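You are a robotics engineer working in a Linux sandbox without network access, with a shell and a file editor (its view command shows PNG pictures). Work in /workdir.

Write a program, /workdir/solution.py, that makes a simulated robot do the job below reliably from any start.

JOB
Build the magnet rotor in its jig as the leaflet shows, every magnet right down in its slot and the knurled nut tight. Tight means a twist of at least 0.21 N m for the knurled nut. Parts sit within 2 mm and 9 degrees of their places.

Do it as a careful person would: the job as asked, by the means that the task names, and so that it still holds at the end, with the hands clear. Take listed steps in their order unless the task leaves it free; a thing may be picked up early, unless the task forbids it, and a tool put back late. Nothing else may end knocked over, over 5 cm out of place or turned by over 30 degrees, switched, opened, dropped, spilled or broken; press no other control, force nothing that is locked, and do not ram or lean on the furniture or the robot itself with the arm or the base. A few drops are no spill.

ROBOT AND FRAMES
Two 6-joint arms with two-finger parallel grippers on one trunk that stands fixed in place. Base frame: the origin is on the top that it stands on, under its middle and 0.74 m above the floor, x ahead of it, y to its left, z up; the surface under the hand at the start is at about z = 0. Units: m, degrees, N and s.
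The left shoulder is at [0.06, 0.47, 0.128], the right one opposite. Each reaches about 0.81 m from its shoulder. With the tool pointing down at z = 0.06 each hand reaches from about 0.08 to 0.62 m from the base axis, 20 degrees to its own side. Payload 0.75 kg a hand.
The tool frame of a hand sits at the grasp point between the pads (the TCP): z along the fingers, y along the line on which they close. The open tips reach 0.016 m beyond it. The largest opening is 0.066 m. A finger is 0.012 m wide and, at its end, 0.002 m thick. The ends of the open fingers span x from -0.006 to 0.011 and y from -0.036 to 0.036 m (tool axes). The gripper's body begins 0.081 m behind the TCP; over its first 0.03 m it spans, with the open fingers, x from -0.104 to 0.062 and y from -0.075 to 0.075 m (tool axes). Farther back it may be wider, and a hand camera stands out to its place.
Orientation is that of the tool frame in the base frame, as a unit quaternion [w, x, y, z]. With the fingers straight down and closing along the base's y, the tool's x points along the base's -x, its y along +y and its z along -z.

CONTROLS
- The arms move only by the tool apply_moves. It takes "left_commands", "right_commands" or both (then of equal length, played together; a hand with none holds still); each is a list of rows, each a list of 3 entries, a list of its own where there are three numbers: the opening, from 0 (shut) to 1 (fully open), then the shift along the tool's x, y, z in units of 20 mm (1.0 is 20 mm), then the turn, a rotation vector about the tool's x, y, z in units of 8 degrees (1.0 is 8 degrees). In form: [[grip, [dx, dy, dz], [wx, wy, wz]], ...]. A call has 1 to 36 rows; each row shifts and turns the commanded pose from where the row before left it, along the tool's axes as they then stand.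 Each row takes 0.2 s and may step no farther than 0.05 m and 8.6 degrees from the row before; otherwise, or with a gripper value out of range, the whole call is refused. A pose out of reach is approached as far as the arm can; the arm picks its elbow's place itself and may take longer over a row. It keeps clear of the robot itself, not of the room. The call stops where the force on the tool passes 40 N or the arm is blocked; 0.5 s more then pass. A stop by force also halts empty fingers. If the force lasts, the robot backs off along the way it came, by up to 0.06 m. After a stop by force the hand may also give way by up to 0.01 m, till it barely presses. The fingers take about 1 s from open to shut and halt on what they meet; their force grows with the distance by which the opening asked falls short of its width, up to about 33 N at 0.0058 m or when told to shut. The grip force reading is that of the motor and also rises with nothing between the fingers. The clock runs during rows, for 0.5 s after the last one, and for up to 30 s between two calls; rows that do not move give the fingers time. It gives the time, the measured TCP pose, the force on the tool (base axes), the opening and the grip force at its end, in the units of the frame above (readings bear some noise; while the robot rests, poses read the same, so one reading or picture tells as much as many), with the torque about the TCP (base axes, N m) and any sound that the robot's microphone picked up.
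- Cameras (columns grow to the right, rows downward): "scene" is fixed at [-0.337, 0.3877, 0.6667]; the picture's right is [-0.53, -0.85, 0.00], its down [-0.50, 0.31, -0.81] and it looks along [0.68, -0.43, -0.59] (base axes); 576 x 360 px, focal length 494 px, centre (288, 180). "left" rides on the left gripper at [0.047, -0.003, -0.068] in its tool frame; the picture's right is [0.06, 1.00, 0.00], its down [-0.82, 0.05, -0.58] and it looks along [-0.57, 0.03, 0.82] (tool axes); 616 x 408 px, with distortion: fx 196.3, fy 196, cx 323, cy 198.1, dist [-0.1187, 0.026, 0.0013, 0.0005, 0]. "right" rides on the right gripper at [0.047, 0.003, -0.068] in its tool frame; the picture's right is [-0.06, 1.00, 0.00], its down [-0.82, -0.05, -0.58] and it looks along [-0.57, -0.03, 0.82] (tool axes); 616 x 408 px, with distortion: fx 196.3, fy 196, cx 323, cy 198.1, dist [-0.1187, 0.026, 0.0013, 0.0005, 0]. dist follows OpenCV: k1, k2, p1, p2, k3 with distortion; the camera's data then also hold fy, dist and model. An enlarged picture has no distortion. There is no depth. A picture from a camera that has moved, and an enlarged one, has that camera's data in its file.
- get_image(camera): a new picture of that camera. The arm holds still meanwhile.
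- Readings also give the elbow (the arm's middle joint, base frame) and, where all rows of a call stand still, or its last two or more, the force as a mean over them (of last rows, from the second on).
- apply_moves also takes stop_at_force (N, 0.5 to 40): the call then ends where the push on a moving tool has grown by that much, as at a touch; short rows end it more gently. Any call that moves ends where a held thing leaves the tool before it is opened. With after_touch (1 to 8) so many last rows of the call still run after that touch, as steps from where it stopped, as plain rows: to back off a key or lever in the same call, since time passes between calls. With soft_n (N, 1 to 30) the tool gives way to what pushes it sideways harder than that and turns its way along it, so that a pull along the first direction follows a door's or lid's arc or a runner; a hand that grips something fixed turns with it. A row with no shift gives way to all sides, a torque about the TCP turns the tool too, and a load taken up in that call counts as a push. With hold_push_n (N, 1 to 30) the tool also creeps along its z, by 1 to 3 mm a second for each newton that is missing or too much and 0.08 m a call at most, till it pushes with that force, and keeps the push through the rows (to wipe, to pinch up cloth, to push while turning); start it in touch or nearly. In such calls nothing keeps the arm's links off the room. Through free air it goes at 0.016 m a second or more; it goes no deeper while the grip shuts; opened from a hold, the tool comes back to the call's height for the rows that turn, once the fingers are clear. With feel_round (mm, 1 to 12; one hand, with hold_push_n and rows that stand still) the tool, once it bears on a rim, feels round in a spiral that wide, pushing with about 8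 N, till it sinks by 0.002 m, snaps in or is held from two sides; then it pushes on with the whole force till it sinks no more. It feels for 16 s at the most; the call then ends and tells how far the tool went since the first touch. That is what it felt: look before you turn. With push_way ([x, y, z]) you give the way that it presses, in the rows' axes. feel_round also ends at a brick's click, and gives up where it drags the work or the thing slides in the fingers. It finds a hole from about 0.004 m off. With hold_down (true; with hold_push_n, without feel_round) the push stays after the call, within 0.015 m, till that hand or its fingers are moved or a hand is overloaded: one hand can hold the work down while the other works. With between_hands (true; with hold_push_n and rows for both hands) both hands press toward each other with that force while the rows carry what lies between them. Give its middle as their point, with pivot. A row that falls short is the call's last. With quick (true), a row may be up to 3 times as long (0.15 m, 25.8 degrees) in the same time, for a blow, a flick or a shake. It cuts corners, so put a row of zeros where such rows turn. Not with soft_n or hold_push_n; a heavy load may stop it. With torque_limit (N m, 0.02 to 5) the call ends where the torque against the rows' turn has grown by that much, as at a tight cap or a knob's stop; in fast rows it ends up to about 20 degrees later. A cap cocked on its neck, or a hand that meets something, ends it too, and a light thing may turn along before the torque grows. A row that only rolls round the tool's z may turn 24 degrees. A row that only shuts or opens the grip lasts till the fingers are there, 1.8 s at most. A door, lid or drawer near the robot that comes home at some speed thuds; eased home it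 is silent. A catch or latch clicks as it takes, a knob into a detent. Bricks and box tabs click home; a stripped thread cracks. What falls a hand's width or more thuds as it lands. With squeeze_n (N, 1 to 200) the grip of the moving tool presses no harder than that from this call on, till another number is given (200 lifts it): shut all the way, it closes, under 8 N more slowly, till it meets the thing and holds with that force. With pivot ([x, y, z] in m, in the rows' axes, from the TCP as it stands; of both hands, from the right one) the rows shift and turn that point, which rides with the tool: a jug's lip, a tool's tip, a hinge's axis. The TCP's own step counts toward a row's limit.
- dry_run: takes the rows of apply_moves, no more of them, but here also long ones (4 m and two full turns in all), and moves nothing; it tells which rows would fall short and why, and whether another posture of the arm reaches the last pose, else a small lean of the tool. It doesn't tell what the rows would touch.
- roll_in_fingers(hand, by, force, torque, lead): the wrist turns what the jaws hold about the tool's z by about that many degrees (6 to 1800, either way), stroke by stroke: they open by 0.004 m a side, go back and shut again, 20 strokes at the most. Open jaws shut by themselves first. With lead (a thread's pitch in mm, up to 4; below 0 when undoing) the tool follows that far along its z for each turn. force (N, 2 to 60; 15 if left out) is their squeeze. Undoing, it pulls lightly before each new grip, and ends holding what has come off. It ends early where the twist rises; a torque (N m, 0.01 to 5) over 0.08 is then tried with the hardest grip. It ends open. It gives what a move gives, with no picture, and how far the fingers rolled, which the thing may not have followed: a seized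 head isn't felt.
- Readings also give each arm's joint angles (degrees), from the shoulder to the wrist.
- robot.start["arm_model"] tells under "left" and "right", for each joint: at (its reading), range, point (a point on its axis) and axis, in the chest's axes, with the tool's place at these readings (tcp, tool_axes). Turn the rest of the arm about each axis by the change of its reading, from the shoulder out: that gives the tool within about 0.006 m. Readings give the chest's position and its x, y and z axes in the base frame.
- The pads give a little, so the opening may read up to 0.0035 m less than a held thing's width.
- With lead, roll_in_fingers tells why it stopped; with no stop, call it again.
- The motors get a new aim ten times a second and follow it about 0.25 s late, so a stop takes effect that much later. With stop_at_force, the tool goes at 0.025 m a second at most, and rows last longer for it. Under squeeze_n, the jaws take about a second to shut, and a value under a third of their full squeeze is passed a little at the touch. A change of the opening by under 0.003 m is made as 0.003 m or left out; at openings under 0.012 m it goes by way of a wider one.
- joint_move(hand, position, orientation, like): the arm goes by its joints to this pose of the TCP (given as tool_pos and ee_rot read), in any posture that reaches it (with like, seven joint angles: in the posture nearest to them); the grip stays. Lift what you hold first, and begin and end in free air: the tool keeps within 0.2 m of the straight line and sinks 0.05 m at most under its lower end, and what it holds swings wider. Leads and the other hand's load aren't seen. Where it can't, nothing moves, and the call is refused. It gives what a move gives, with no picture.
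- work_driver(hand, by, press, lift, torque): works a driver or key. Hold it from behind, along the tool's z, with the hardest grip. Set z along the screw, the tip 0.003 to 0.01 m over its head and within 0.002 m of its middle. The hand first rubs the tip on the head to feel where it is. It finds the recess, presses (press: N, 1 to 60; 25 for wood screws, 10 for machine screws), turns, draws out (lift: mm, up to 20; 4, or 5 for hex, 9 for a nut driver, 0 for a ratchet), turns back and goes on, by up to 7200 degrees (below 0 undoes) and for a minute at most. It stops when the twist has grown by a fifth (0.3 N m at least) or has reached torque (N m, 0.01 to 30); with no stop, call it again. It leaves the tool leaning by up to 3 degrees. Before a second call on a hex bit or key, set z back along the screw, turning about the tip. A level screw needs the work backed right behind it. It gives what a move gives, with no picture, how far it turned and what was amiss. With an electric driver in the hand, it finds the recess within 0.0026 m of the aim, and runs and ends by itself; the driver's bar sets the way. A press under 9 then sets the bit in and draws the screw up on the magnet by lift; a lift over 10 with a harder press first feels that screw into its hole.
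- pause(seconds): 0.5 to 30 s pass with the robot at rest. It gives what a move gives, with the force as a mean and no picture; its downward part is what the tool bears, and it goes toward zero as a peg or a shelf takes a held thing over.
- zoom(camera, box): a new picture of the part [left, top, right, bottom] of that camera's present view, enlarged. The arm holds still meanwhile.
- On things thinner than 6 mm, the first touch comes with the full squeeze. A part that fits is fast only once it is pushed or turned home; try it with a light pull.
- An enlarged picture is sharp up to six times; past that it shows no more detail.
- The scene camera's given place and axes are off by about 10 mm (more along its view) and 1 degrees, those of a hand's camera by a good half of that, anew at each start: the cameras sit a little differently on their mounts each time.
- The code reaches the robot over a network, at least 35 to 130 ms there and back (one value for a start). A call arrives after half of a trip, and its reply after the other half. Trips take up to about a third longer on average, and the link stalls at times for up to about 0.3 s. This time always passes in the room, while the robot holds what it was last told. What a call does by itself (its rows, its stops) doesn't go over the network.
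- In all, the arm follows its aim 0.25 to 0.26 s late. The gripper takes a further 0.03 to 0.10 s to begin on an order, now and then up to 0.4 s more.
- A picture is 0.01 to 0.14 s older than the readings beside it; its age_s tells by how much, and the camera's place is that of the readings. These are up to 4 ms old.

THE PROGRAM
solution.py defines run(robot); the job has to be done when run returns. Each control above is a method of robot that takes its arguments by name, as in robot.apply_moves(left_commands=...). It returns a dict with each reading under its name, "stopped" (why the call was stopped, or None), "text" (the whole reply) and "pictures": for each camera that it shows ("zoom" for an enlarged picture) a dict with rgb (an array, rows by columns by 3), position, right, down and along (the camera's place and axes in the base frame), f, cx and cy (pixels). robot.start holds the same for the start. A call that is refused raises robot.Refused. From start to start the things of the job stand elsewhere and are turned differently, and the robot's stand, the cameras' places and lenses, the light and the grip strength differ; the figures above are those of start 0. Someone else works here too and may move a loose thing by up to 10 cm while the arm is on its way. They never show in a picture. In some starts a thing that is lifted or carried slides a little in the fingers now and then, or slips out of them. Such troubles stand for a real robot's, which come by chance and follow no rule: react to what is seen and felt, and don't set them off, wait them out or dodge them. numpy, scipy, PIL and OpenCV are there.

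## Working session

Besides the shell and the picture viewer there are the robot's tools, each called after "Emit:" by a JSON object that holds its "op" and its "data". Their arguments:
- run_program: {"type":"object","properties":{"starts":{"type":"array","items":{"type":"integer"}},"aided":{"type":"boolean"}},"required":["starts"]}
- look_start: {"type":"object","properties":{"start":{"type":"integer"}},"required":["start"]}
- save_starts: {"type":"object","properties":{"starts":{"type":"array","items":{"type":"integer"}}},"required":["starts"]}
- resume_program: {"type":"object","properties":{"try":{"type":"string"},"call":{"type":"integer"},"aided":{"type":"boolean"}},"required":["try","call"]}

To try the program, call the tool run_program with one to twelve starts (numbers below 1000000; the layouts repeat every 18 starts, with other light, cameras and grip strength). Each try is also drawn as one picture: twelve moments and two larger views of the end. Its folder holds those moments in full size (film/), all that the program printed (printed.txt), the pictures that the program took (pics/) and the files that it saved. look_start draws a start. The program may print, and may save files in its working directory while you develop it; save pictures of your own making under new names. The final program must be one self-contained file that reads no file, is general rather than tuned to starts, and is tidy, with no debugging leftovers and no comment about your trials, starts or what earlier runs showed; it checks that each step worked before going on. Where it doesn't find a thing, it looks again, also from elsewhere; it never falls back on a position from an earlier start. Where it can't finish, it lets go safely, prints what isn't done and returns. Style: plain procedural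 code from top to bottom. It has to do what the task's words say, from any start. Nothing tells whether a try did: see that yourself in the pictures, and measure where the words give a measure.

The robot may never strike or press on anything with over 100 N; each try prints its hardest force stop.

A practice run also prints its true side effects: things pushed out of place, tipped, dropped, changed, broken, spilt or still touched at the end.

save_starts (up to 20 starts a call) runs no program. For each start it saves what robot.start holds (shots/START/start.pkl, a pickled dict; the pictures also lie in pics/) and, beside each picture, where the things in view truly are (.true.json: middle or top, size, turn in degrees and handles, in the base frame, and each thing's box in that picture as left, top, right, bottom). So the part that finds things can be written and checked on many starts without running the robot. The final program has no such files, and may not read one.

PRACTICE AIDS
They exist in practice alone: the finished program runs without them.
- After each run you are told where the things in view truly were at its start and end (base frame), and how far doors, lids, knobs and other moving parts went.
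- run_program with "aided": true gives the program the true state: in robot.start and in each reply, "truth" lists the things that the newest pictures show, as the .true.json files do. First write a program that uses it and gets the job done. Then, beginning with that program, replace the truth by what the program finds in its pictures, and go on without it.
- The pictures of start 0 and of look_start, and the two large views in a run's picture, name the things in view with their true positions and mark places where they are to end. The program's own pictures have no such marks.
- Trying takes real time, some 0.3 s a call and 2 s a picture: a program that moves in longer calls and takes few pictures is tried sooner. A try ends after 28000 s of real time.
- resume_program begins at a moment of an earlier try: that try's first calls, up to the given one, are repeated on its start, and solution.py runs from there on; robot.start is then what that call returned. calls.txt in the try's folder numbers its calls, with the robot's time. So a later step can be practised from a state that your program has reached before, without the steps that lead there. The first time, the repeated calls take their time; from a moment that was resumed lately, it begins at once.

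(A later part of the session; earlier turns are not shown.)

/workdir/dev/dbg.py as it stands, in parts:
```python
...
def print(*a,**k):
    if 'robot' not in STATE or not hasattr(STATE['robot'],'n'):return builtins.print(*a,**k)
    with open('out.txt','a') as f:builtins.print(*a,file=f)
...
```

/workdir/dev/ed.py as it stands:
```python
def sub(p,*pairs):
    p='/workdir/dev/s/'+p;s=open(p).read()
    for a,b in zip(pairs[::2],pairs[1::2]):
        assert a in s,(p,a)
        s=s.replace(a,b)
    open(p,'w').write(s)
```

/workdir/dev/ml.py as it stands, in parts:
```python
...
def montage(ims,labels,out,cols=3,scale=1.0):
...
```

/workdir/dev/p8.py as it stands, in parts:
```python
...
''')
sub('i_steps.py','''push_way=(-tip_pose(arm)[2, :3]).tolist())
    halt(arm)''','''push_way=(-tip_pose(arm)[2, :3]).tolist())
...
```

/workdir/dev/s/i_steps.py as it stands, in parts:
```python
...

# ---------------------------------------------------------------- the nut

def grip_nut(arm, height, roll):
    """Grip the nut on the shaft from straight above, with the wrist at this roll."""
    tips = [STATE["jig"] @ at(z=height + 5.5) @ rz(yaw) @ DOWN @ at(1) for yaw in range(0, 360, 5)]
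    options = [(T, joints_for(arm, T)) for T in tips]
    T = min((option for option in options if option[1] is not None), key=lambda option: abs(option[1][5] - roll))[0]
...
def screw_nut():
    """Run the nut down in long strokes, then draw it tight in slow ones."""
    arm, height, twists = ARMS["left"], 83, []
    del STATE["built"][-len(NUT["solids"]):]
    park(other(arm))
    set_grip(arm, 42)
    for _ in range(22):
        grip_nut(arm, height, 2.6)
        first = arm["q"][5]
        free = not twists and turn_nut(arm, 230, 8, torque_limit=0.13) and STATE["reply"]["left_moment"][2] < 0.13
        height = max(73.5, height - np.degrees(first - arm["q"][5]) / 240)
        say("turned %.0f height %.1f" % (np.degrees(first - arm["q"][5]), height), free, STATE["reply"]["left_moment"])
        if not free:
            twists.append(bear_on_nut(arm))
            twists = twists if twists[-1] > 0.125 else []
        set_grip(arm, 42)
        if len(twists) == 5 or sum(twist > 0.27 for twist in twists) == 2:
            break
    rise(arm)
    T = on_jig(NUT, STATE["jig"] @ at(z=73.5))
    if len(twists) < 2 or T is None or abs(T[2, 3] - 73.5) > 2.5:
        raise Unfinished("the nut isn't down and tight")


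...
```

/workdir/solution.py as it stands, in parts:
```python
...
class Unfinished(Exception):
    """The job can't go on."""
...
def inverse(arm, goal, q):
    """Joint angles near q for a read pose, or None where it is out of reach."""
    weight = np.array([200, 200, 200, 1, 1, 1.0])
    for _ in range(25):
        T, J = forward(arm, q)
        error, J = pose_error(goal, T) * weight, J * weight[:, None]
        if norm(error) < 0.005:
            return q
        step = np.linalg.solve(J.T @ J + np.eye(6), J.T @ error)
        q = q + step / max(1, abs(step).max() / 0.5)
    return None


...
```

```bash
cd /workdir/dev; python - <<'E'
from ed import sub
sub('i_steps.py','''    for _ in range(22):
        grip_nut''','''    for _ in range(25):
        grip_nut''')
sub('i_steps.py','''        if len(twists) == 5 or sum(twist > 0.27 for twist in twists) == 2:
''','''        if sum(twist > 0.27 for twist in twists) == 2 or len(twists) >= (5 if max(twists, default=0) > 0.23 else 8):
''')
sub('i_steps.py','''    if len(twists) < 2 or T is None or abs(T[2, 3] - 73.5) > 2.5:
        raise Unfinished("the nut isn't down and tight")
''','''    if not twists or T is None or abs(T[2, 3] - 73.5) > 2.5:
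        raise Unfinished("the nut isn't down on the upper plate")
    if max(twists) < TIGHT:
        raise Unfinished(f"the fingers slip on the nut at a twist of {max(twists):.2f} N m")
    print(f"The nut bears a twist of {max(twists):.2f} N m.")
''')
sub('i_steps.py','''# ---------------------------------------------------------------- the nut

''','''# ---------------------------------------------------------------- the nut

TIGHT = 0.21  # N m


''')
E
python strip.py | grep -v "UNDEFINED top"; cp /workdir/solution.py final_069.py; diff final_067.py final_069.py
```

```text
unused []
1791 lines
830c830
<     poses = [T @ rz(yaw) for T in at_depths(view, expected, np.arange(-0.15, 0.15, 0.008)) for yaw in (-1, 0, 1)]
---
>     poses = [T @ rz(yaw) for T in at_depths(view, expected, np.arange(-0.36, 0.36, 0.008)) for yaw in (-1, 0, 1)]
860c860
<     """Look at the jig from many sides and correct the arm's readings by it."""
---
>     """Look at the jig from many sides and correct the arm's readings by it; gives the mean miss that remains."""
881,882c881,882
<     miss = adjust(arm, jig, sights, fingers if share > 0.5 else None)
<     return len(sights) > 5 and share > 0.5 and miss < 0.7
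---
>     miss = adjust(arm, jig, sights, fingers if share > 0.7 else None)
>     return miss if len(sights) > 5 and share > 0.7 else np.inf
1674a1675,1677
> TIGHT = 0.21  # N m
> 
> 
1718c1721
<     for _ in range(22):
---
>     for _ in range(25):
1727c1730
<         if len(twists) == 5 or sum(twist > 0.27 for twist in twists) == 2:
---
>         if sum(twist > 0.27 for twist in twists) == 2 or len(twists) >= (5 if max(twists, default=0) > 0.23 else 8):
1731,1732c1734,1738
<     if len(twists) < 2 or T is None or abs(T[2, 3] - 73.5) > 2.5:
<         raise Unfinished("the nut isn't down and tight")
---
>     if not twists or T is None or abs(T[2, 3] - 73.5) > 2.5:
>         raise Unfinished("the nut isn't down on the upper plate")
>     if max(twists) < TIGHT:
>         raise Unfinished(f"the fingers slip on the nut at a twist of {max(twists):.2f} N m")
>     print(f"The nut bears a twist of {max(twists):.2f} N m.")
1745c1751
<         if not any(calibrate(arm, STATE["jig"]) for _ in range(3)):
---
>         if not any(calibrate(arm, STATE["jig"]) < limit for limit in (0.7, 1, 1.5)):
```

Emit:
{"op": "run_program", "data": {"starts": [332,342,343,344,345,346,347,348,349,350,351,352]}}

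```text
start 332: the program ran to its end; ended at 1486 s after 839 calls; force stops 0; side effects: none; picture: runs/069_start332/film.png
truly, at the start (base frame, m): rotor shaft middle [0.365, -0.015, 0.042], turned -88.0 degrees; brass end plate middle [0.35, 0.309, 0.018], turned -90.0 degrees; brass end plate middle [0.35, 0.221, 0.018], turned -90.0 degrees; slotted rotor core middle [0.168, 0.063, 0.015], turned 110.0 degrees; wide magnet middle [0.343, -0.109, 0.019], turned -90.0 degrees; wide magnet middle [0.343, -0.153, 0.019], turned -90.0 degrees; wide magnet middle [0.343, -0.197, 0.019], turned -90.0 degrees; wide magnet middle [0.343, -0.241, 0.019], turned -90.0 degrees; narrow magnet middle [0.283, -0.109, 0.019], turned -90.0 degrees; narrow magnet middle [0.283, -0.153, 0.019], turned -90.0 degrees; narrow magnet middle [0.283, -0.197, 0.019], turned -90.0 degrees; narrow magnet middle [0.283, -0.241, 0.019], turned -90.0 degrees; knurled nut middle [0.267, 0.338, 0.008], turned 112.0 degrees; leaflet middle [0.606, -0.039, 0.133], turned -85.0 degrees
truly, at the end (base frame, m): rotor shaft middle [0.285, 0.05, 0.05], turned -92.0 degrees; brass end plate middle [0.285, 0.05, 0.038], turned -94.0 degrees; brass end plate middle [0.285, 0.05, 0.072], turned -78.0 degrees; slotted rotor core middle [0.285, 0.05, 0.055], turned -96.0 degrees; wide magnet middle [0.284, 0.036, 0.055], turned -6.0 degrees; wide magnet middle [0.299, 0.049, 0.055], turned -96.0 degrees; wide magnet middle [0.286, 0.064, 0.055], turned -6.0 degrees; wide magnet middle [0.271, 0.051, 0.055], turned -96.0 degrees; narrow magnet middle [0.283, 0.028, 0.055], turned 175.0 degrees; narrow magnet middle [0.307, 0.048, 0.055], turned -96.0 degrees; narrow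 magnet middle [0.287, 0.072, 0.055], turned -6.0 degrees; narrow magnet middle [0.263, 0.052, 0.055], turned -96.0 degrees; knurled nut middle [0.285, 0.05, 0.082], turned -141.0 degrees
The nut bears a twist of 0.24 N m.
The rotor is built and the nut is tight.

start 342: the program ran to its end; ended at 1470 s after 796 calls; force stops 0; side effects: none; picture: runs/069_start342/film.png
truly, at the start (base frame, m): rotor shaft middle [0.216, -0.08, 0.042], turned -101.0 degrees; brass end plate middle [0.35, 0.309, 0.018], turned -90.0 degrees; brass end plate middle [0.35, 0.221, 0.018], turned -90.0 degrees; slotted rotor core middle [0.436, 0.269, 0.015], turned -115.0 degrees; wide magnet middle [0.343, -0.109, 0.019], turned -90.0 degrees; wide magnet middle [0.343, -0.153, 0.019], turned -90.0 degrees; wide magnet middle [0.343, -0.197, 0.019], turned -90.0 degrees; wide magnet middle [0.343, -0.241, 0.019], turned -90.0 degrees; narrow magnet middle [0.283, -0.109, 0.019], turned -90.0 degrees; narrow magnet middle [0.283, -0.153, 0.019], turned -90.0 degrees; narrow magnet middle [0.283, -0.197, 0.019], turned -90.0 degrees; narrow magnet middle [0.283, -0.241, 0.019], turned -90.0 degrees; knurled nut middle [0.266, 0.314, 0.008], turned 48.0 degrees; leaflet middle [0.552, -0.047, 0.133], turned -74.0 degrees
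truly, at the end (base frame, m): rotor shaft middle [0.285, 0.05, 0.05], turned -92.0 degrees; brass end plate middle [0.285, 0.05, 0.038], turned -91.0 degrees; brass end plate middle [0.285, 0.05, 0.072], turned -80.0 degrees; slotted rotor core middle [0.285, 0.05, 0.055], turned -93.0 degrees; wide magnet middle [0.284, 0.036, 0.055], turned -3.0 degrees; wide magnet middle [0.299, 0.049, 0.055], turned -93.0 degrees; wide magnet middle [0.286, 0.064, 0.055], turned -3.0 degrees; wide magnet middle [0.271, 0.05, 0.055], turned -93.0 degrees; narrow magnet middle [0.284, 0.027, 0.055], turned 177.0 degrees; narrow magnet middle [0.307, 0.049, 0.055], turned -93.0 degrees; narrow magnet middle [0.286, 0.073, 0.055], turned -3.0 degrees; narrow magnet middle [0.262, 0.051, 0.055], turned -93.0 degrees; knurled nut middle [0.285, 0.05, 0.082], turned -104.0 degrees
The nut bears a twist of 0.30 N m.
The rotor is built and the nut is tight.

start 343: the program ran to its end; ended at 1385 s after 757 calls; force stops 0; side effects: none; picture: runs/069_start343/film.png
truly, at the start (base frame, m): rotor shaft middle [0.304, 0.038, 0.042], turned -134.0 degrees; brass end plate middle [0.3, 0.309, 0.018], turned -90.0 degrees; brass end plate middle [0.3, 0.221, 0.018], turned -90.0 degrees; slotted rotor core middle [0.29, 0.423, 0.015], turned 171.0 degrees; wide magnet middle [0.293, -0.109, 0.019], turned -90.0 degrees; wide magnet middle [0.293, -0.153, 0.019], turned -90.0 degrees; wide magnet middle [0.293, -0.197, 0.019], turned -90.0 degrees; wide magnet middle [0.293, -0.241, 0.019], turned -90.0 degrees; narrow magnet middle [0.233, -0.109, 0.019], turned -90.0 degrees; narrow magnet middle [0.233, -0.153, 0.019], turned -90.0 degrees; narrow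 magnet middle [0.233, -0.197, 0.019], turned -90.0 degrees; narrow magnet middle [0.233, -0.241, 0.019], turned -90.0 degrees; knurled nut middle [0.148, 0.067, 0.008], turned -131.0 degrees; leaflet middle [0.482, 0.055, 0.133], turned -102.0 degrees
truly, at the end (base frame, m): rotor shaft middle [0.235, 0.05, 0.05], turned 88.0 degrees; brass end plate middle [0.235, 0.05, 0.072], turned 8.0 degrees; brass end plate middle [0.235, 0.05, 0.038], turned 87.0 degrees; slotted rotor core middle [0.235, 0.05, 0.055], turned 86.0 degrees; wide magnet middle [0.234, 0.036, 0.055], turned -4.0 degrees; wide magnet middle [0.249, 0.049, 0.055], turned -94.0 degrees; wide magnet middle [0.236, 0.064, 0.055], turned -4.0 degrees; wide magnet middle [0.221, 0.051, 0.055], turned -94.0 degrees; narrow magnet middle [0.234, 0.028, 0.055], turned 176.0 degrees; narrow magnet middle [0.258, 0.048, 0.055], turned -94.0 degrees; narrow magnet middle [0.237, 0.072, 0.055], turned -4.0 degrees; narrow magnet middle [0.213, 0.052, 0.055], turned -95.0 degrees; knurled nut middle [0.235, 0.05, 0.082], turned -132.0 degrees
The nut bears a twist of 0.34 N m.
The rotor is built and the nut is tight.

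start 344: the program ran to its end; ended at 1375 s after 762 calls; force stops 0; side effects: none; picture: runs/069_start344/film.png
truly, at the start (base frame, m): rotor shaft middle [0.226, 0.438, 0.042], turned -162.0 degrees; brass end plate middle [0.3, 0.359, 0.018], turned -90.0 degrees; brass end plate middle [0.3, 0.271, 0.018], turned -90.0 degrees; slotted rotor core middle [0.406, 0.368, 0.015], turned 47.0 degrees; wide magnet middle [0.293, -0.059, 0.019], turned -90.0 degrees; wide magnet middle [0.293, -0.103, 0.019], turned -90.0 degrees; wide magnet middle [0.293, -0.147, 0.019], turned -90.0 degrees; wide magnet middle [0.293, -0.191, 0.019], turned -90.0 degrees; narrow magnet middle [0.233, -0.059, 0.019], turned -90.0 degrees; narrow magnet middle [0.233, -0.103, 0.019], turned -90.0 degrees; narrow magnet middle [0.233, -0.147, 0.019], turned -90.0 degrees; narrow magnet middle [0.233, -0.191, 0.019], turned -90.0 degrees; knurled nut middle [0.244, 0.183, 0.008], turned -175.0 degrees
truly, at the end (base frame, m): rotor shaft middle [0.235, 0.1, 0.05], turned 88.0 degrees; brass end plate middle [0.235, 0.1, 0.072], turned 10.0 degrees; brass end plate middle [0.235, 0.1, 0.038], turned 86.0 degrees; slotted rotor core middle [0.235, 0.1, 0.055], turned 85.0 degrees; wide magnet middle [0.234, 0.086, 0.055], turned -5.0 degrees; wide magnet middle [0.249, 0.099, 0.055], turned -94.0 degrees; wide magnet middle [0.236, 0.114, 0.055], turned -5.0 degrees; wide magnet middle [0.221, 0.101, 0.055], turned -94.0 degrees; narrow magnet middle [0.233, 0.077, 0.055], turned 175.0 degrees; narrow magnet middle [0.258, 0.098, 0.055], turned -95.0 degrees; narrow magnet middle [0.237, 0.122, 0.055], turned 175.0 degrees; narrow magnet middle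 [0.213, 0.102, 0.055], turned -95.0 degrees; knurled nut middle [0.235, 0.1, 0.082], turned 81.0 degrees
The nut bears a twist of 0.30 N m.
The rotor is built and the nut is tight.

start 345: the program ran to its end; ended at 1352 s after 740 calls; force stops 0; side effects: none; picture: runs/069_start345/film.png
truly, at the start (base frame, m): rotor shaft middle [0.422, 0.081, 0.042], turned 126.0 degrees; brass end plate middle [0.35, 0.359, 0.018], turned -90.0 degrees; brass end plate middle [0.35, 0.271, 0.018], turned -90.0 degrees; slotted rotor core middle [0.069, 0.273, 0.015], turned 5.0 degrees; wide magnet middle [0.343, -0.059, 0.019], turned -90.0 degrees; wide magnet middle [0.343, -0.103, 0.019], turned -90.0 degrees; wide magnet middle [0.343, -0.147, 0.019], turned -90.0 degrees; wide magnet middle [0.343, -0.191, 0.019], turned -90.0 degrees; narrow magnet middle [0.283, -0.059, 0.019], turned -90.0 degrees; narrow magnet middle [0.283, -0.103, 0.019], turned -90.0 degrees; narrow magnet middle [0.283, -0.147, 0.019], turned -90.0 degrees; narrow magnet middle [0.283, -0.191, 0.019], turned -90.0 degrees; knurled nut middle [0.228, 0.188, 0.008], turned -145.0 degrees; leaflet middle [0.607, 0.118, 0.133], turned -92.0 degrees
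truly, at the end (base frame, m): rotor shaft middle [0.285, 0.1, 0.05], turned 88.0 degrees; brass end plate middle [0.285, 0.1, 0.038], turned 88.0 degrees; brass end plate middle [0.285, 0.1, 0.072], turned -73.0 degrees; slotted rotor core middle [0.285, 0.1, 0.055], turned 85.0 degrees; wide magnet middle [0.284, 0.086, 0.055], turned -5.0 degrees; wide magnet middle [0.299, 0.099, 0.055], turned 85.0 degrees; wide magnet middle [0.286, 0.114, 0.055], turned -5.0 degrees; wide magnet middle [0.271, 0.101, 0.055], turned 85.0 degrees; narrow magnet middle [0.283, 0.078, 0.055], turned -5.0 degrees; narrow magnet middle [0.307, 0.098, 0.055], turned -95.0 degrees; narrow magnet middle [0.287, 0.122, 0.055], turned -5.0 degrees; narrow magnet middle [0.263, 0.102, 0.055], turned -95.0 degrees; knurled nut middle [0.285, 0.1, 0.082], turned 161.0 degrees
The nut bears a twist of 0.33 N m.
The rotor is built and the nut is tight.

start 346: the program ran to its end; ended at 1285 s after 713 calls; force stops 0; side effects: none; picture: runs/069_start346/film.png
truly, at the start (base frame, m): rotor shaft middle [0.331, 0.246, 0.042], turned 83.0 degrees; brass end plate middle [0.25, 0.309, 0.018], turned -90.0 degrees; brass end plate middle [0.25, 0.221, 0.018], turned -90.0 degrees; slotted rotor core middle [0.042, 0.286, 0.015], turned 149.0 degrees; wide magnet middle [0.243, -0.109, 0.019], turned -90.0 degrees; wide magnet middle [0.243, -0.153, 0.019], turned -90.0 degrees; wide magnet middle [0.243, -0.197, 0.019], turned -90.0 degrees; wide magnet middle [0.243, -0.241, 0.019], turned -90.0 degrees; narrow magnet middle [0.183, -0.109, 0.019], turned -90.0 degrees; narrow magnet middle [0.183, -0.153, 0.019], turned -90.0 degrees; narrow magnet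 middle [0.183, -0.197, 0.019], turned -90.0 degrees; narrow magnet middle [0.183, -0.241, 0.019], turned -90.0 degrees; knurled nut middle [0.137, 0.079, 0.012], turned -42.0 degrees; leaflet middle [0.515, 0.069, 0.133], turned -93.0 degrees
truly, at the end (base frame, m): rotor shaft middle [0.185, 0.05, 0.05], turned 88.0 degrees; brass end plate middle [0.185, 0.05, 0.038], turned -110.0 degrees; brass end plate middle [0.185, 0.05, 0.072], turned -80.0 degrees; slotted rotor core middle [0.185, 0.05, 0.055], turned -95.0 degrees; wide magnet middle [0.184, 0.036, 0.055], turned -5.0 degrees; wide magnet middle [0.199, 0.049, 0.055], turned -94.0 degrees; knurled nut middle [0.185, 0.05, 0.082], turned 29.0 degrees
The nut bears a twist of 0.29 N m.
The rotor is built and the nut is tight.

start 347: the program ran to its end; ended at 1410 s after 807 calls; force stops 0; side effects: none; picture: runs/069_start347/film.png
truly, at the start (base frame, m): rotor shaft middle [0.321, 0.47, 0.042], turned 71.0 degrees; brass end plate middle [0.35, 0.309, 0.018], turned -90.0 degrees; brass end plate middle [0.35, 0.221, 0.018], turned -90.0 degrees; slotted rotor core middle [0.058, 0.252, 0.015], turned 37.0 degrees; wide magnet middle [0.343, -0.109, 0.019], turned -90.0 degrees; wide magnet middle [0.343, -0.153, 0.019], turned -90.0 degrees; wide magnet middle [0.343, -0.197, 0.019], turned -90.0 degrees; wide magnet middle [0.343, -0.241, 0.019], turned -90.0 degrees; narrow magnet middle [0.283, -0.109, 0.019], turned -90.0 degrees; narrow magnet middle [0.283, -0.153, 0.019], turned -90.0 degrees; narrow magnet middle [0.283, -0.197, 0.019], turned -90.0 degrees; narrow magnet middle [0.283, -0.241, 0.019], turned -90.0 degrees; knurled nut middle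 [0.17, 0.118, 0.008], turned -36.0 degrees; leaflet middle [0.555, 0.022, 0.133], turned -91.0 degrees
truly, at the end (base frame, m): rotor shaft middle [0.285, 0.05, 0.05], turned -92.0 degrees; brass end plate middle [0.285, 0.05, 0.038], turned -95.0 degrees; brass end plate middle [0.285, 0.05, 0.072], turned -81.0 degrees; slotted rotor core middle [0.285, 0.05, 0.055], turned 86.0 degrees; wide magnet middle [0.284, 0.036, 0.055], turned -4.0 degrees; wide magnet middle [0.299, 0.049, 0.055], turned -93.0 degrees; wide magnet middle [0.286, 0.064, 0.055], turned -4.0 degrees; wide magnet middle [0.271, 0.051, 0.055], turned -94.0 degrees; narrow magnet middle [0.284, 0.027, 0.055], turned 176.0 degrees; narrow magnet middle [0.307, 0.049, 0.055], turned -94.0 degrees; narrow magnet middle [0.287, 0.072, 0.055], turned -4.0 degrees; narrow magnet middle [0.262, 0.051, 0.055], turned -94.0 degrees; knurled nut middle [0.285, 0.05, 0.082], turned 101.0 degrees
Trying again: the fingers didn't get round the narrow magnet
The nut bears a twist of 0.29 N m.
The rotor is built and the nut is tight.

start 348: the program ran to its end; ended at 1548 s after 831 calls; force stops 0; side effects: none; picture: runs/069_start348/film.png
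truly, at the start (base frame, m): rotor shaft middle [0.358, 0.019, 0.042], turned -21.0 degrees; brass end plate middle [0.35, 0.309, 0.018], turned -90.0 degrees; brass end plate middle [0.35, 0.221, 0.018], turned -90.0 degrees; slotted rotor core middle [0.242, 0.447, 0.015], turned -65.0 degrees; wide magnet middle [0.343, -0.109, 0.019], turned -90.0 degrees; wide magnet middle [0.343, -0.153, 0.019], turned -90.0 degrees; wide magnet middle [0.343, -0.197, 0.019], turned -90.0 degrees; wide magnet middle [0.343, -0.241, 0.019], turned -90.0 degrees; narrow magnet middle [0.283, -0.109, 0.019], turned -90.0 degrees; narrow magnet middle [0.283, -0.153, 0.019], turned -90.0 degrees; narrow magnet middle [0.283, -0.197, 0.019], turned -90.0 degrees; narrow magnet middle [0.283, -0.241, 0.019], turned -90.0 degrees; knurled nut middle [0.211, 0.156, 0.015], turned 130.0 degrees; leaflet middle [0.607, -0.035, 0.133], turned -94.0 degrees
truly, at the end (base frame, m): rotor shaft middle [0.285, 0.05, 0.05], turned -92.0 degrees; brass end plate middle [0.285, 0.05, 0.038], turned -92.0 degrees; brass end plate middle [0.285, 0.05, 0.072], turned 174.0 degrees; slotted rotor core middle [0.285, 0.05, 0.055], turned 86.0 degrees; wide magnet middle [0.284, 0.036, 0.055], turned -4.0 degrees; wide magnet middle [0.299, 0.049, 0.055], turned -93.0 degrees; wide magnet middle [0.286, 0.064, 0.055], turned -4.0 degrees; wide magnet middle [0.271, 0.051, 0.055], turned -94.0 degrees; narrow magnet middle [0.284, 0.028, 0.055], turned 176.0 degrees; narrow magnet middle [0.308, 0.049, 0.055], turned -94.0 degrees; narrow magnet middle [0.286, 0.072, 0.055], turned -4.0 degrees; narrow magnet middle [0.263, 0.051, 0.055], turned -95.0 degrees; knurled nut middle [0.285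, 0.05, 0.082], turned -19.0 degrees
Trying again: the nut isn't where it was
The nut bears a twist of 0.31 N m.
The rotor is built and the nut is tight.

start 349: the program ran to its end; ended at 1286 s after 700 calls; force stops 0; side effects: none; picture: runs/069_start349/film.png
truly, at the start (base frame, m): rotor shaft middle [0.33, 0.121, 0.042], turned 23.0 degrees; brass end plate middle [0.3, 0.309, 0.018], turned -90.0 degrees; brass end plate middle [0.3, 0.221, 0.018], turned -90.0 degrees; slotted rotor core middle [0.356, 0.425, 0.015], turned 98.0 degrees; wide magnet middle [0.293, -0.109, 0.019], turned -90.0 degrees; wide magnet middle [0.293, -0.153, 0.019], turned -90.0 degrees; wide magnet middle [0.293, -0.197, 0.019], turned -90.0 degrees; wide magnet middle [0.293, -0.241, 0.019], turned -90.0 degrees; narrow magnet middle [0.233, -0.109, 0.019], turned -90.0 degrees; narrow magnet middle [0.233, -0.153, 0.019], turned -90.0 degrees; narrow magnet middle [0.233, -0.197, 0.019], turned -90.0 degrees; narrow magnet middle [0.233, -0.241, 0.019], turned -90.0 degrees; knurled nut middle [0.257, 0.206, 0.011], turned 89.0 degrees; leaflet middle [0.497, 0.045, 0.133], turned -87.0 degrees
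truly, at the end (base frame, m): rotor shaft middle [0.235, 0.05, 0.05], turned -90.0 degrees; brass end plate middle [0.235, 0.05, 0.072], turned 177.0 degrees; brass end plate middle [0.235, 0.05, 0.038], turned 88.0 degrees; slotted rotor core middle [0.235, 0.05, 0.055], turned 87.0 degrees; knurled nut middle [0.235, 0.05, 0.082], turned -91.0 degrees
The nut bears a twist of 0.40 N m.
The rotor is built and the nut is tight.

start 350: the program ran to its end; ended at 1424 s after 750 calls; force stops 0; side effects: none; picture: runs/069_start350/film.png
truly, at the start (base frame, m): rotor shaft middle [0.365, -0.015, 0.042], turned -88.0 degrees; brass end plate middle [0.35, 0.309, 0.018], turned -90.0 degrees; brass end plate middle [0.35, 0.221, 0.018], turned -90.0 degrees; slotted rotor core middle [0.168, 0.063, 0.015], turned 110.0 degrees; wide magnet middle [0.343, -0.109, 0.019], turned -90.0 degrees; wide magnet middle [0.343, -0.153, 0.019], turned -90.0 degrees; wide magnet middle [0.343, -0.197, 0.019], turned -90.0 degrees; wide magnet middle [0.343, -0.241, 0.019], turned -90.0 degrees; narrow magnet middle [0.283, -0.109, 0.019], turned -90.0 degrees; narrow magnet middle [0.283, -0.153, 0.019], turned -90.0 degrees; narrow magnet middle [0.283, -0.197, 0.019], turned -90.0 degrees; narrow magnet middle [0.283, -0.241, 0.019], turned -90.0 degrees; knurled nut middle [0.267, 0.338, 0.008], turned 112.0 degrees; leaflet middle [0.606, -0.039, 0.133], turned -85.0 degrees
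truly, at the end (base frame, m): rotor shaft middle [0.285, 0.05, 0.05], turned -92.0 degrees; brass end plate middle [0.285, 0.05, 0.038], turned -93.0 degrees; brass end plate middle [0.285, 0.05, 0.072], turned 177.0 degrees; slotted rotor core middle [0.285, 0.05, 0.055], turned -93.0 degrees; wide magnet middle [0.284, 0.036, 0.055], turned -3.0 degrees; wide magnet middle [0.299, 0.049, 0.055], turned -93.0 degrees; wide magnet middle [0.286, 0.064, 0.055], turned -4.0 degrees; wide magnet middle [0.271, 0.051, 0.055], turned -93.0 degrees; narrow magnet middle [0.283, 0.028, 0.055], turned 177.0 degrees; narrow magnet middle [0.307, 0.049, 0.055], turned -92.0 degrees; narrow magnet middle [0.286, 0.073, 0.055], turned -5.0 degrees; narrow magnet middle [0.262, 0.052, 0.055], turned -93.0 degrees; knurled nut middle [0.285, 0.05, 0.082], turned -143.0 degrees
The nut bears a twist of 0.36 N m.
The rotor is built and the nut is tight.

start 351: the program ran to its end; ended at 1426 s after 758 calls; force stops 0; side effects: none; picture: runs/069_start351/film.png
truly, at the start (base frame, m): rotor shaft middle [0.126, -0.036, 0.042], turned 27.0 degrees; brass end plate middle [0.35, 0.309, 0.018], turned -90.0 degrees; brass end plate middle [0.35, 0.221, 0.018], turned -90.0 degrees; slotted rotor core middle [0.266, 0.421, 0.015], turned 22.0 degrees; wide magnet middle [0.343, -0.109, 0.019], turned -90.0 degrees; wide magnet middle [0.343, -0.153, 0.019], turned -90.0 degrees; wide magnet middle [0.343, -0.197, 0.019], turned -90.0 degrees; wide magnet middle [0.343, -0.241, 0.019], turned -90.0 degrees; narrow magnet middle [0.283, -0.109, 0.019], turned -90.0 degrees; narrow magnet middle [0.283, -0.153, 0.019], turned -90.0 degrees; narrow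 magnet middle [0.283, -0.197, 0.019], turned -90.0 degrees; narrow magnet middle [0.283, -0.241, 0.019], turned -90.0 degrees; knurled nut middle [0.213, 0.133, 0.008], turned -127.0 degrees; leaflet middle [0.507, 0.138, 0.133], turned -89.0 degrees
truly, at the end (base frame, m): rotor shaft middle [0.285, 0.05, 0.05], turned 88.0 degrees; brass end plate middle [0.285, 0.05, 0.038], turned -81.0 degrees; brass end plate middle [0.285, 0.05, 0.072], turned 175.0 degrees; slotted rotor core middle [0.285, 0.05, 0.055], turned -96.0 degrees; wide magnet middle [0.284, 0.036, 0.055], turned -6.0 degrees; wide magnet middle [0.299, 0.049, 0.055], turned -96.0 degrees; wide magnet middle [0.287, 0.064, 0.055], turned -6.0 degrees; wide magnet middle [0.271, 0.051, 0.055], turned -95.0 degrees; narrow magnet middle [0.283, 0.028, 0.055], turned 174.0 degrees; narrow magnet middle [0.307, 0.048, 0.055], turned -96.0 degrees; narrow magnet middle [0.287, 0.072, 0.055], turned -6.0 degrees; narrow magnet middle [0.263, 0.052, 0.055], turned -96.0 degrees; knurled nut middle [0.285, 0.05, 0.082], turned 129.0 degrees; leaflet middle [0.507, 0.138, 0.133], turned -89.0 degrees
The nut bears a twist of 0.29 N m.
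The rotor is built and the nut is tight.

start 352: the program ran to its end; ended at 1737 s after 912 calls; force stops 0; side effects: none; picture: runs/069_start352/film.png
truly, at the start (base frame, m): rotor shaft middle [0.375, 0.001, 0.042], turned 45.0 degrees; brass end plate middle [0.35, 0.309, 0.018], turned -90.0 degrees; brass end plate middle [0.35, 0.221, 0.018], turned -90.0 degrees; slotted rotor core middle [0.117, 0.088, 0.015], turned 94.0 degrees; wide magnet middle [0.343, -0.109, 0.019], turned -90.0 degrees; wide magnet middle [0.343, -0.153, 0.019], turned -90.0 degrees; wide magnet middle [0.343, -0.197, 0.019], turned -90.0 degrees; wide magnet middle [0.343, -0.241, 0.019], turned -90.0 degrees; narrow magnet middle [0.283, -0.109, 0.019], turned -90.0 degrees; narrow magnet middle [0.283, -0.153, 0.019], turned -90.0 degrees; narrow magnet middle [0.283, -0.197, 0.019], turned -90.0 degrees; narrow magnet middle [0.283, -0.241, 0.019], turned -90.0 degrees; knurled nut middle [0.261, 0.124, 0.008], turned -69.0 degrees; leaflet middle [0.561, 0.049, 0.133], turned -87.0 degrees
truly, at the end (base frame, m): rotor shaft middle [0.285, 0.05, 0.05], turned 88.0 degrees; brass end plate middle [0.285, 0.05, 0.038], turned -110.0 degrees; brass end plate middle [0.285, 0.05, 0.072], turned -79.0 degrees; slotted rotor core middle [0.285, 0.05, 0.055], turned -96.0 degrees; wide magnet middle [0.284, 0.036, 0.055], turned -6.0 degrees; wide magnet middle [0.299, 0.048, 0.055], turned -96.0 degrees; wide magnet middle [0.287, 0.064, 0.055], turned -6.0 degrees; wide magnet middle [0.271, 0.051, 0.055], turned -96.0 degrees; narrow magnet middle [0.283, 0.028, 0.055], turned 173.0 degrees; narrow magnet middle [0.308, 0.048, 0.055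], turned -96.0 degrees; narrow magnet middle [0.288, 0.073, 0.055], turned -6.0 degrees; narrow magnet middle [0.262, 0.052, 0.055], turned -96.0 degrees; knurled nut middle [0.285, 0.05, 0.082], turned 89.0 degrees
The nut bears a twist of 0.26 N m.
The rotor is built and the nut is tight.
```

```bash
cd /workdir/dev; cmp /workdir/solution.py final_069.py && cmp /workdir/solution.py /workdir/runs/069_start352/solution.py && echo "solution.py is the file that ran"; for d in /workdir/runs/069_*; do echo "$(basename $d): $(tr '\n' '|' < $d/printed.txt)"; done; cat ml.py; for s in 346 349 347 348; do ls /workdir/runs/069_start$s/pics/*_zoom.png | wc -l; done; sed -n 1,5p /workdir/runs/069_start346/calls.txt
```

```text
solution.py is the file that ran
069_start332: The nut bears a twist of 0.24 N m.|The rotor is built and the nut is tight.|
069_start342: The nut bears a twist of 0.30 N m.|The rotor is built and the nut is tight.|
069_start343: The nut bears a twist of 0.34 N m.|The rotor is built and the nut is tight.|
069_start344: The nut bears a twist of 0.30 N m.|The rotor is built and the nut is tight.|
069_start345: The nut bears a twist of 0.33 N m.|The rotor is built and the nut is tight.|
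069_start346: The nut bears a twist of 0.29 N m.|The rotor is built and the nut is tight.|
069_start347: Trying again: the fingers didn't get round the narrow magnet|The nut bears a twist of 0.29 N m.|The rotor is built and the nut is tight.|
069_start348: Trying again: the nut isn't where it was|The nut bears a twist of 0.31 N m.|The rotor is built and the nut is tight.|
069_start349: The nut bears a twist of 0.40 N m.|The rotor is built and the nut is tight.|
069_start350: The nut bears a twist of 0.36 N m.|The rotor is built and the nut is tight.|
069_start351: The nut bears a twist of 0.29 N m.|The rotor is built and the nut is tight.|
069_start352: The nut bears a twist of 0.26 N m.|The rotor is built and the nut is tight.|
import sys,pickle,numpy as np
from PIL import Image, ImageDraw
def montage(ims,labels,out,cols=3,scale=1.0):
    ims=[Image.fromarray(np.asarray(i).astype(np.uint8)) for i in ims]
    if scale!=1: ims=[i.resize((int(i.width*scale),int(i.height*scale)),Image.LANCZOS) for i in ims]
    w=max(i.width for i in ims);h=max(i.height for i in ims)
    cols=min(cols,len(ims));rows=(len(ims)+cols-1)//cols
    M=Image.new('RGB',(w*cols,h*rows))
    for k,i in enumerate(ims):
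        M.paste(i,((k%cols)*w,(k//cols)*h))
        ImageDraw.Draw(M).text(((k%cols)*w+3,(k//cols)*h+3),labels[k],fill=(255,255,0))
    M.save(out)
if __name__=='__main__':
    L=pickle.load(open(sys.argv[1]+'/log.pkl','rb'))['log']
    sel=sys.argv[2].split(',')
    idx=[i for i,e in enumerate(L) if e['tag'] in sel or str(i) in sel]
    montage([L[i]['pic']['rgb'] for i in idx],['%d %s f=%d'%(i,L[i]['tag'],L[i]['pic']['f']) for i in idx],sys.argv[3],int(sys.argv[4]) if len(sys.argv)>4 else 3,float(sys.argv[5]) if len(sys.argv)>5 else 1)
156
152
168
178
1 2.5 s joint_move
2 4.3 s joint_move
3 8.2 s apply_moves
4 8.2 s zoom
5 8.5 s zoom
```

View /workdir/runs/069_start349/film.png

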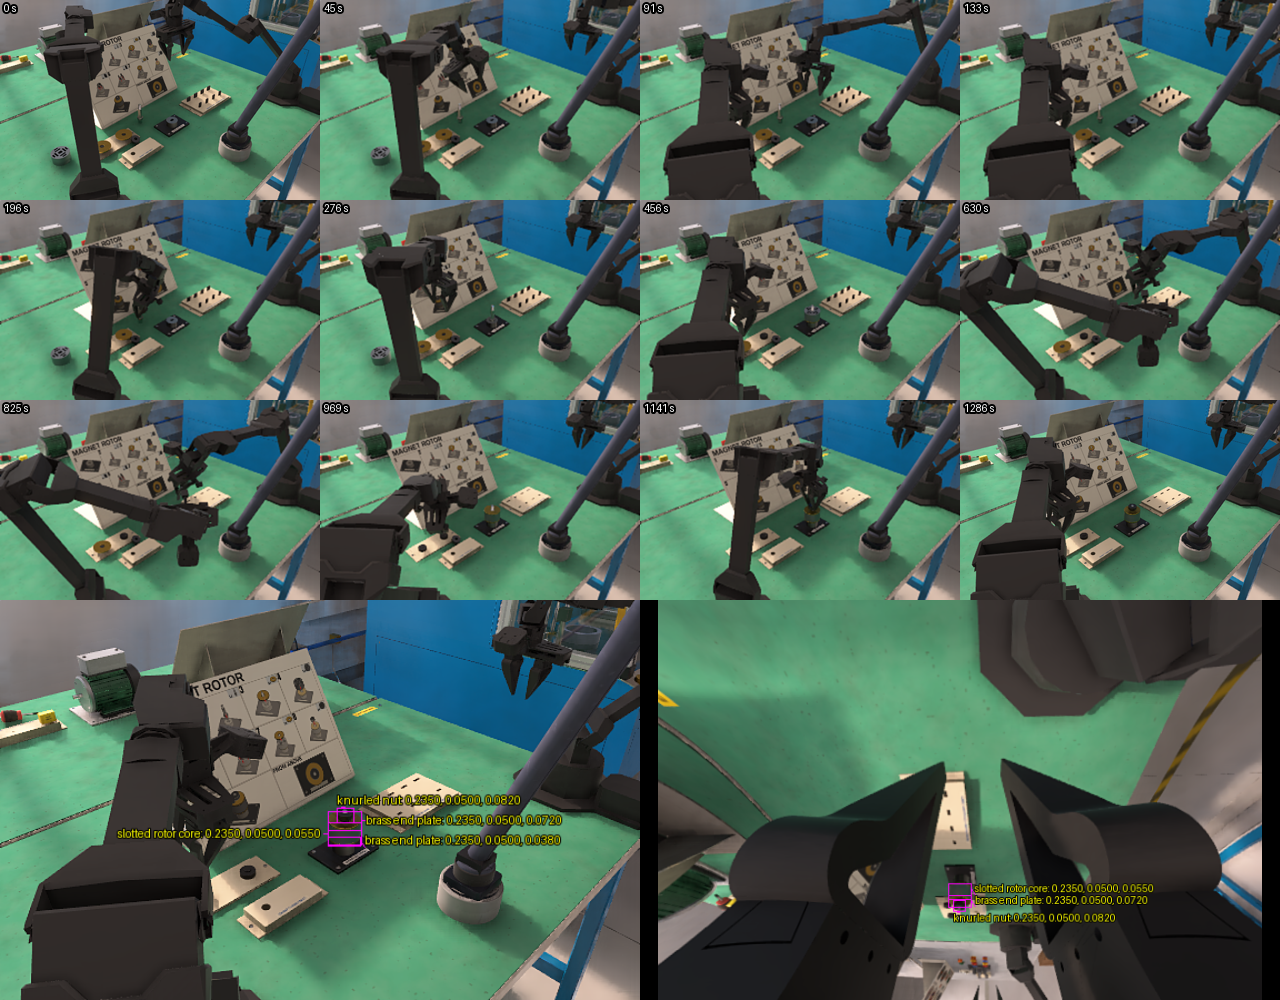

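```bash
cd /workdir/dev; cat > mz.py <<'E'
import sys,glob,cv2
from ml import montage
ims=[];labs=[]
for a in sys.argv[4:]:
    run,lo,hi=a.split(':');P=sorted(glob.glob('/workdir/runs/%s/pics/*_zoom.png'%run),key=lambda f:int(f.split('/')[-1].split('_')[0]))
    for i in range(int(lo),int(hi)):
        ims.append(cv2.imread(P[i])[...,::-1]);labs.append('%s %d'%(run[-3:],i))
montage(ims,labs,sys.argv[1],int(sys.argv[2]),float(sys.argv[3]))
E
python mz.py /workdir/m1.png 8 0.38 069_start346:-34:-10 069_start349:-34:-10; python mz.py /workdir/m2.png 8 0.38 069_start348:-40:0
```

```text
(no output)
```

View /workdir/m1.png

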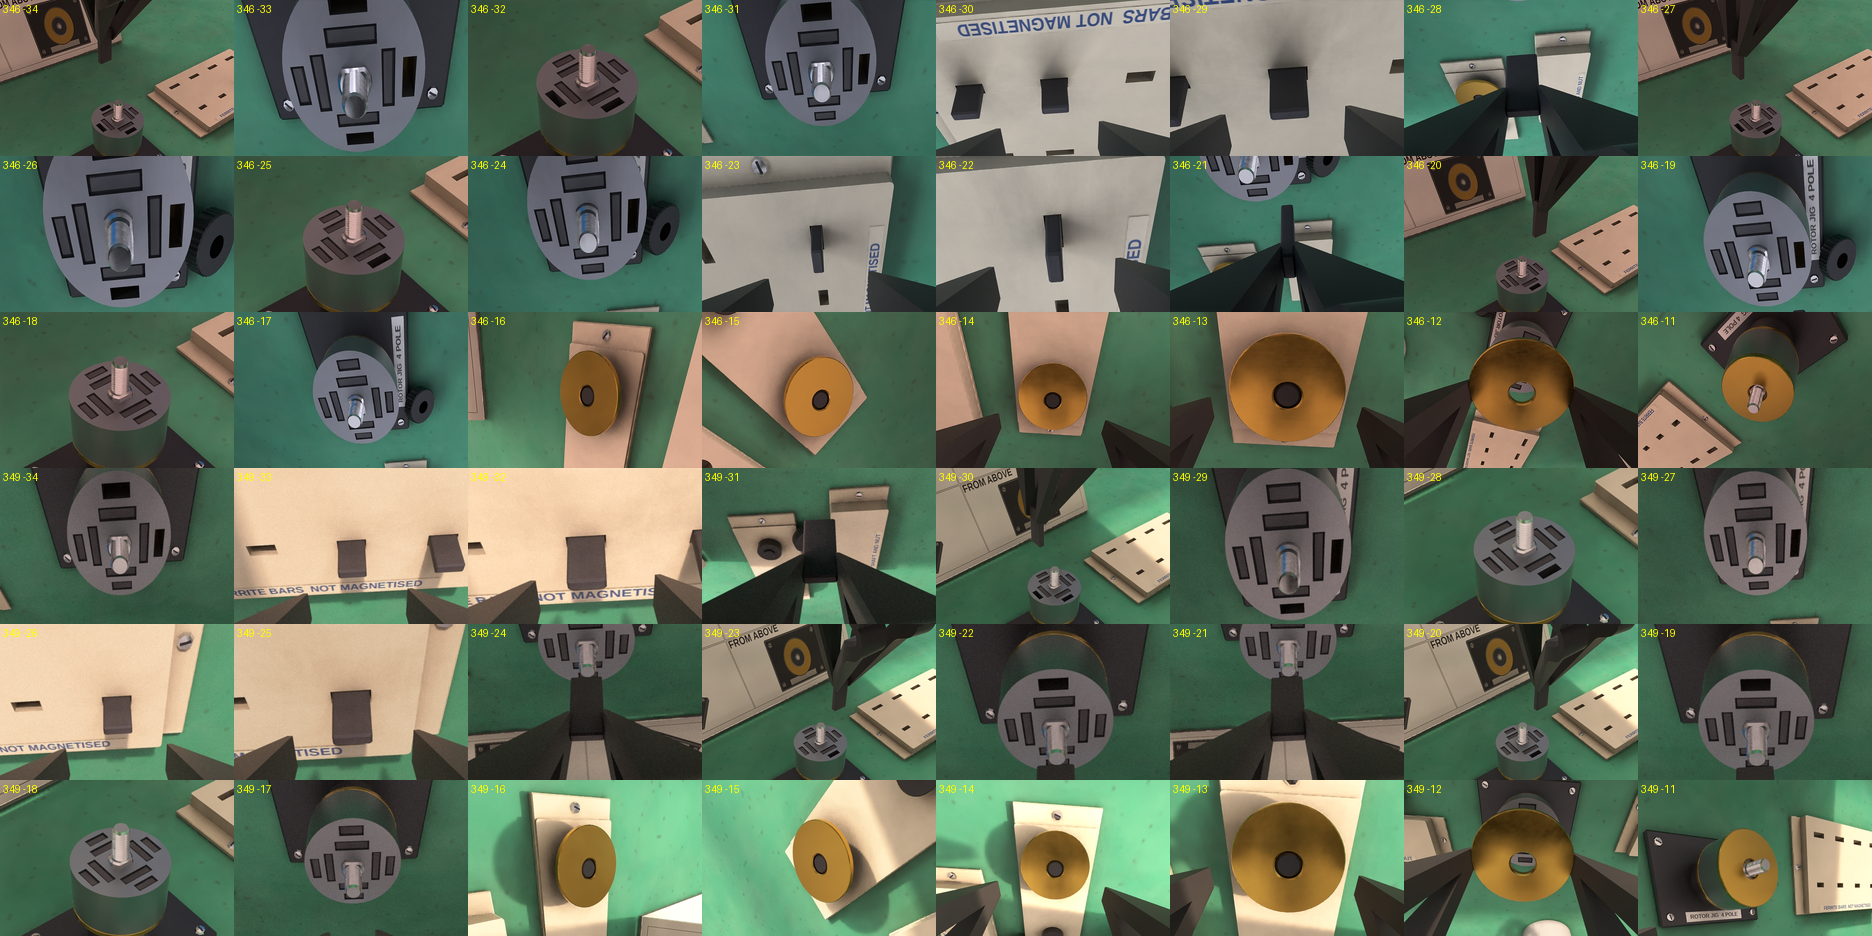

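View /workdir/m2.png

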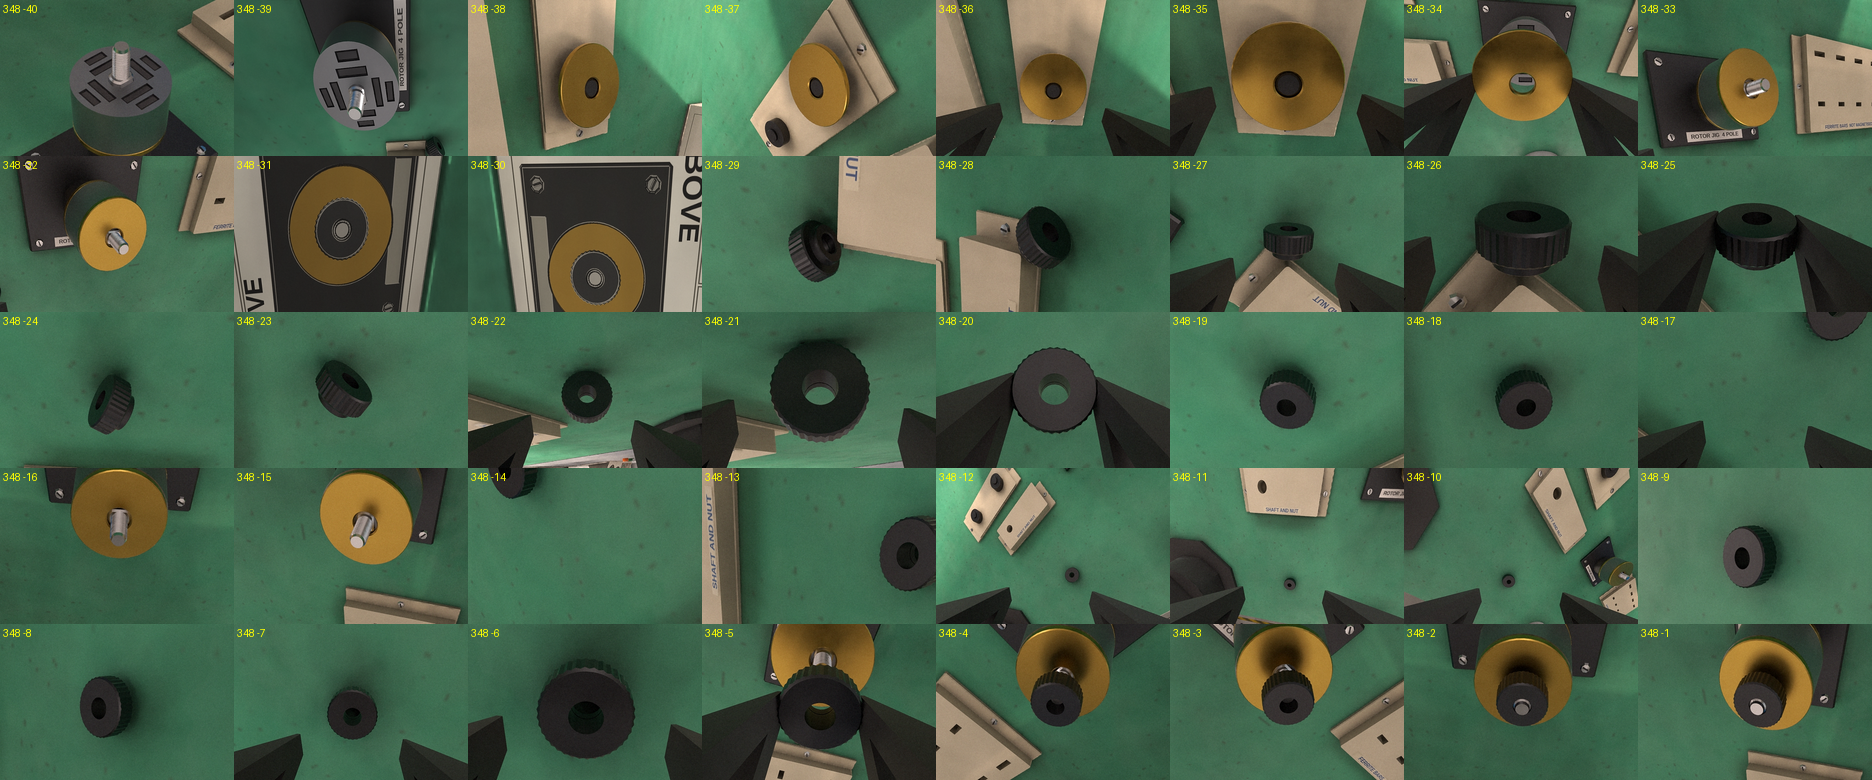

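```bash
cd /workdir/dev; python mz.py /workdir/m1.png 4 0.75 069_start346:-18:-16 069_start349:-18:-16; python mz.py /workdir/m2.png 8 0.38 069_start347:-66:-18; grep -n -i "open(\|pickle\|truth\|DEBUG\|import " /workdir/solution.py; tail -62 /workdir/solution.py
```

```text
7:import cv2
8:import numpy as np
9:from numpy.linalg import inv, norm
10:from scipy.optimize import least_squares
11:from scipy.spatial import ConvexHull
12:from scipy.spatial.transform import Rotation
        set_grip(arm, 42)
        if sum(twist > 0.27 for twist in twists) == 2 or len(twists) >= (5 if max(twists, default=0) > 0.23 else 8):
            break
    rise(arm)
    T = on_jig(NUT, STATE["jig"] @ at(z=73.5))
    if not twists or T is None or abs(T[2, 3] - 73.5) > 2.5:
        raise Unfinished("the nut isn't down on the upper plate")
    if max(twists) < TIGHT:
        raise Unfinished(f"the fingers slip on the nut at a twist of {max(twists):.2f} N m")
    print(f"The nut bears a twist of {max(twists):.2f} N m.")


# ---------------------------------------------------------------- the job

def prepare():
    """Find the jig, calibrate both arms on it and survey the table."""
    for hand in ("right", "left"):
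        joint_move(ARMS[hand], PARK[hand])
    STATE["jig"] = find_jig(ARMS["left"])
    if STATE["jig"] is None:
        raise Unfinished("the jig wasn't found")
    for arm in ARMS.values():
        if not any(calibrate(arm, STATE["jig"]) < limit for limit in (0.7, 1, 1.5)):
            raise Unfinished("the " + arm["hand"] + " arm couldn't be calibrated")
        park(arm)
    STATE["jig"] = anchor(STATE["jig"])
    STATE["built"] += moved(STATE["jig"], JIG["solids"] + [solid(corners_of((-57, 57), (-42, 42), (-9, 8)))])
    survey()


STEPS = [("finding the jig", prepare, ()),
         ("the shaft", stack, (SHAFT, 8, 20)),
         ("the lower plate", stack, (PLATE, 35.5, 56.5)),
         ("the core", stack, (CORE, 39.5, 52.5)),
         ("the wide magnets", fill_slots, (WIDE, 14)),
         ("the narrow magnets", fill_slots, (NARROW, 22.5)),
         ("the upper plate", stack, (PLATE, CORE_FACE, 22.5)),
         ("the nut", stack, (NUT, 83, 9)),
         ("tightening the nut", screw_nut, ())]


def withdraw():
    """Leave nothing in the hands and take them well clear of the work."""
    try:
        clear_hands()
        for arm in ARMS.values():
            park(arm)
    except (Mishap, Unfinished, STATE["robot"].Refused) as trouble:
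        print("The hands may not be clear:", trouble)


def run(robot):
    set_up(robot)
    for count, (_, step, arguments) in enumerate(STEPS):
        STATE["failed grips"] = []
        try:
            step(*arguments)
        except (Mishap, Unfinished, robot.Refused, ValueError, IndexError) as trouble:
            withdraw()
            return print(f"Stopped: {trouble}. Not done: {', '.join(name for name, _, _ in STEPS[count:])}.")
    withdraw()
    print("The rotor is built and the nut is tight.")
```

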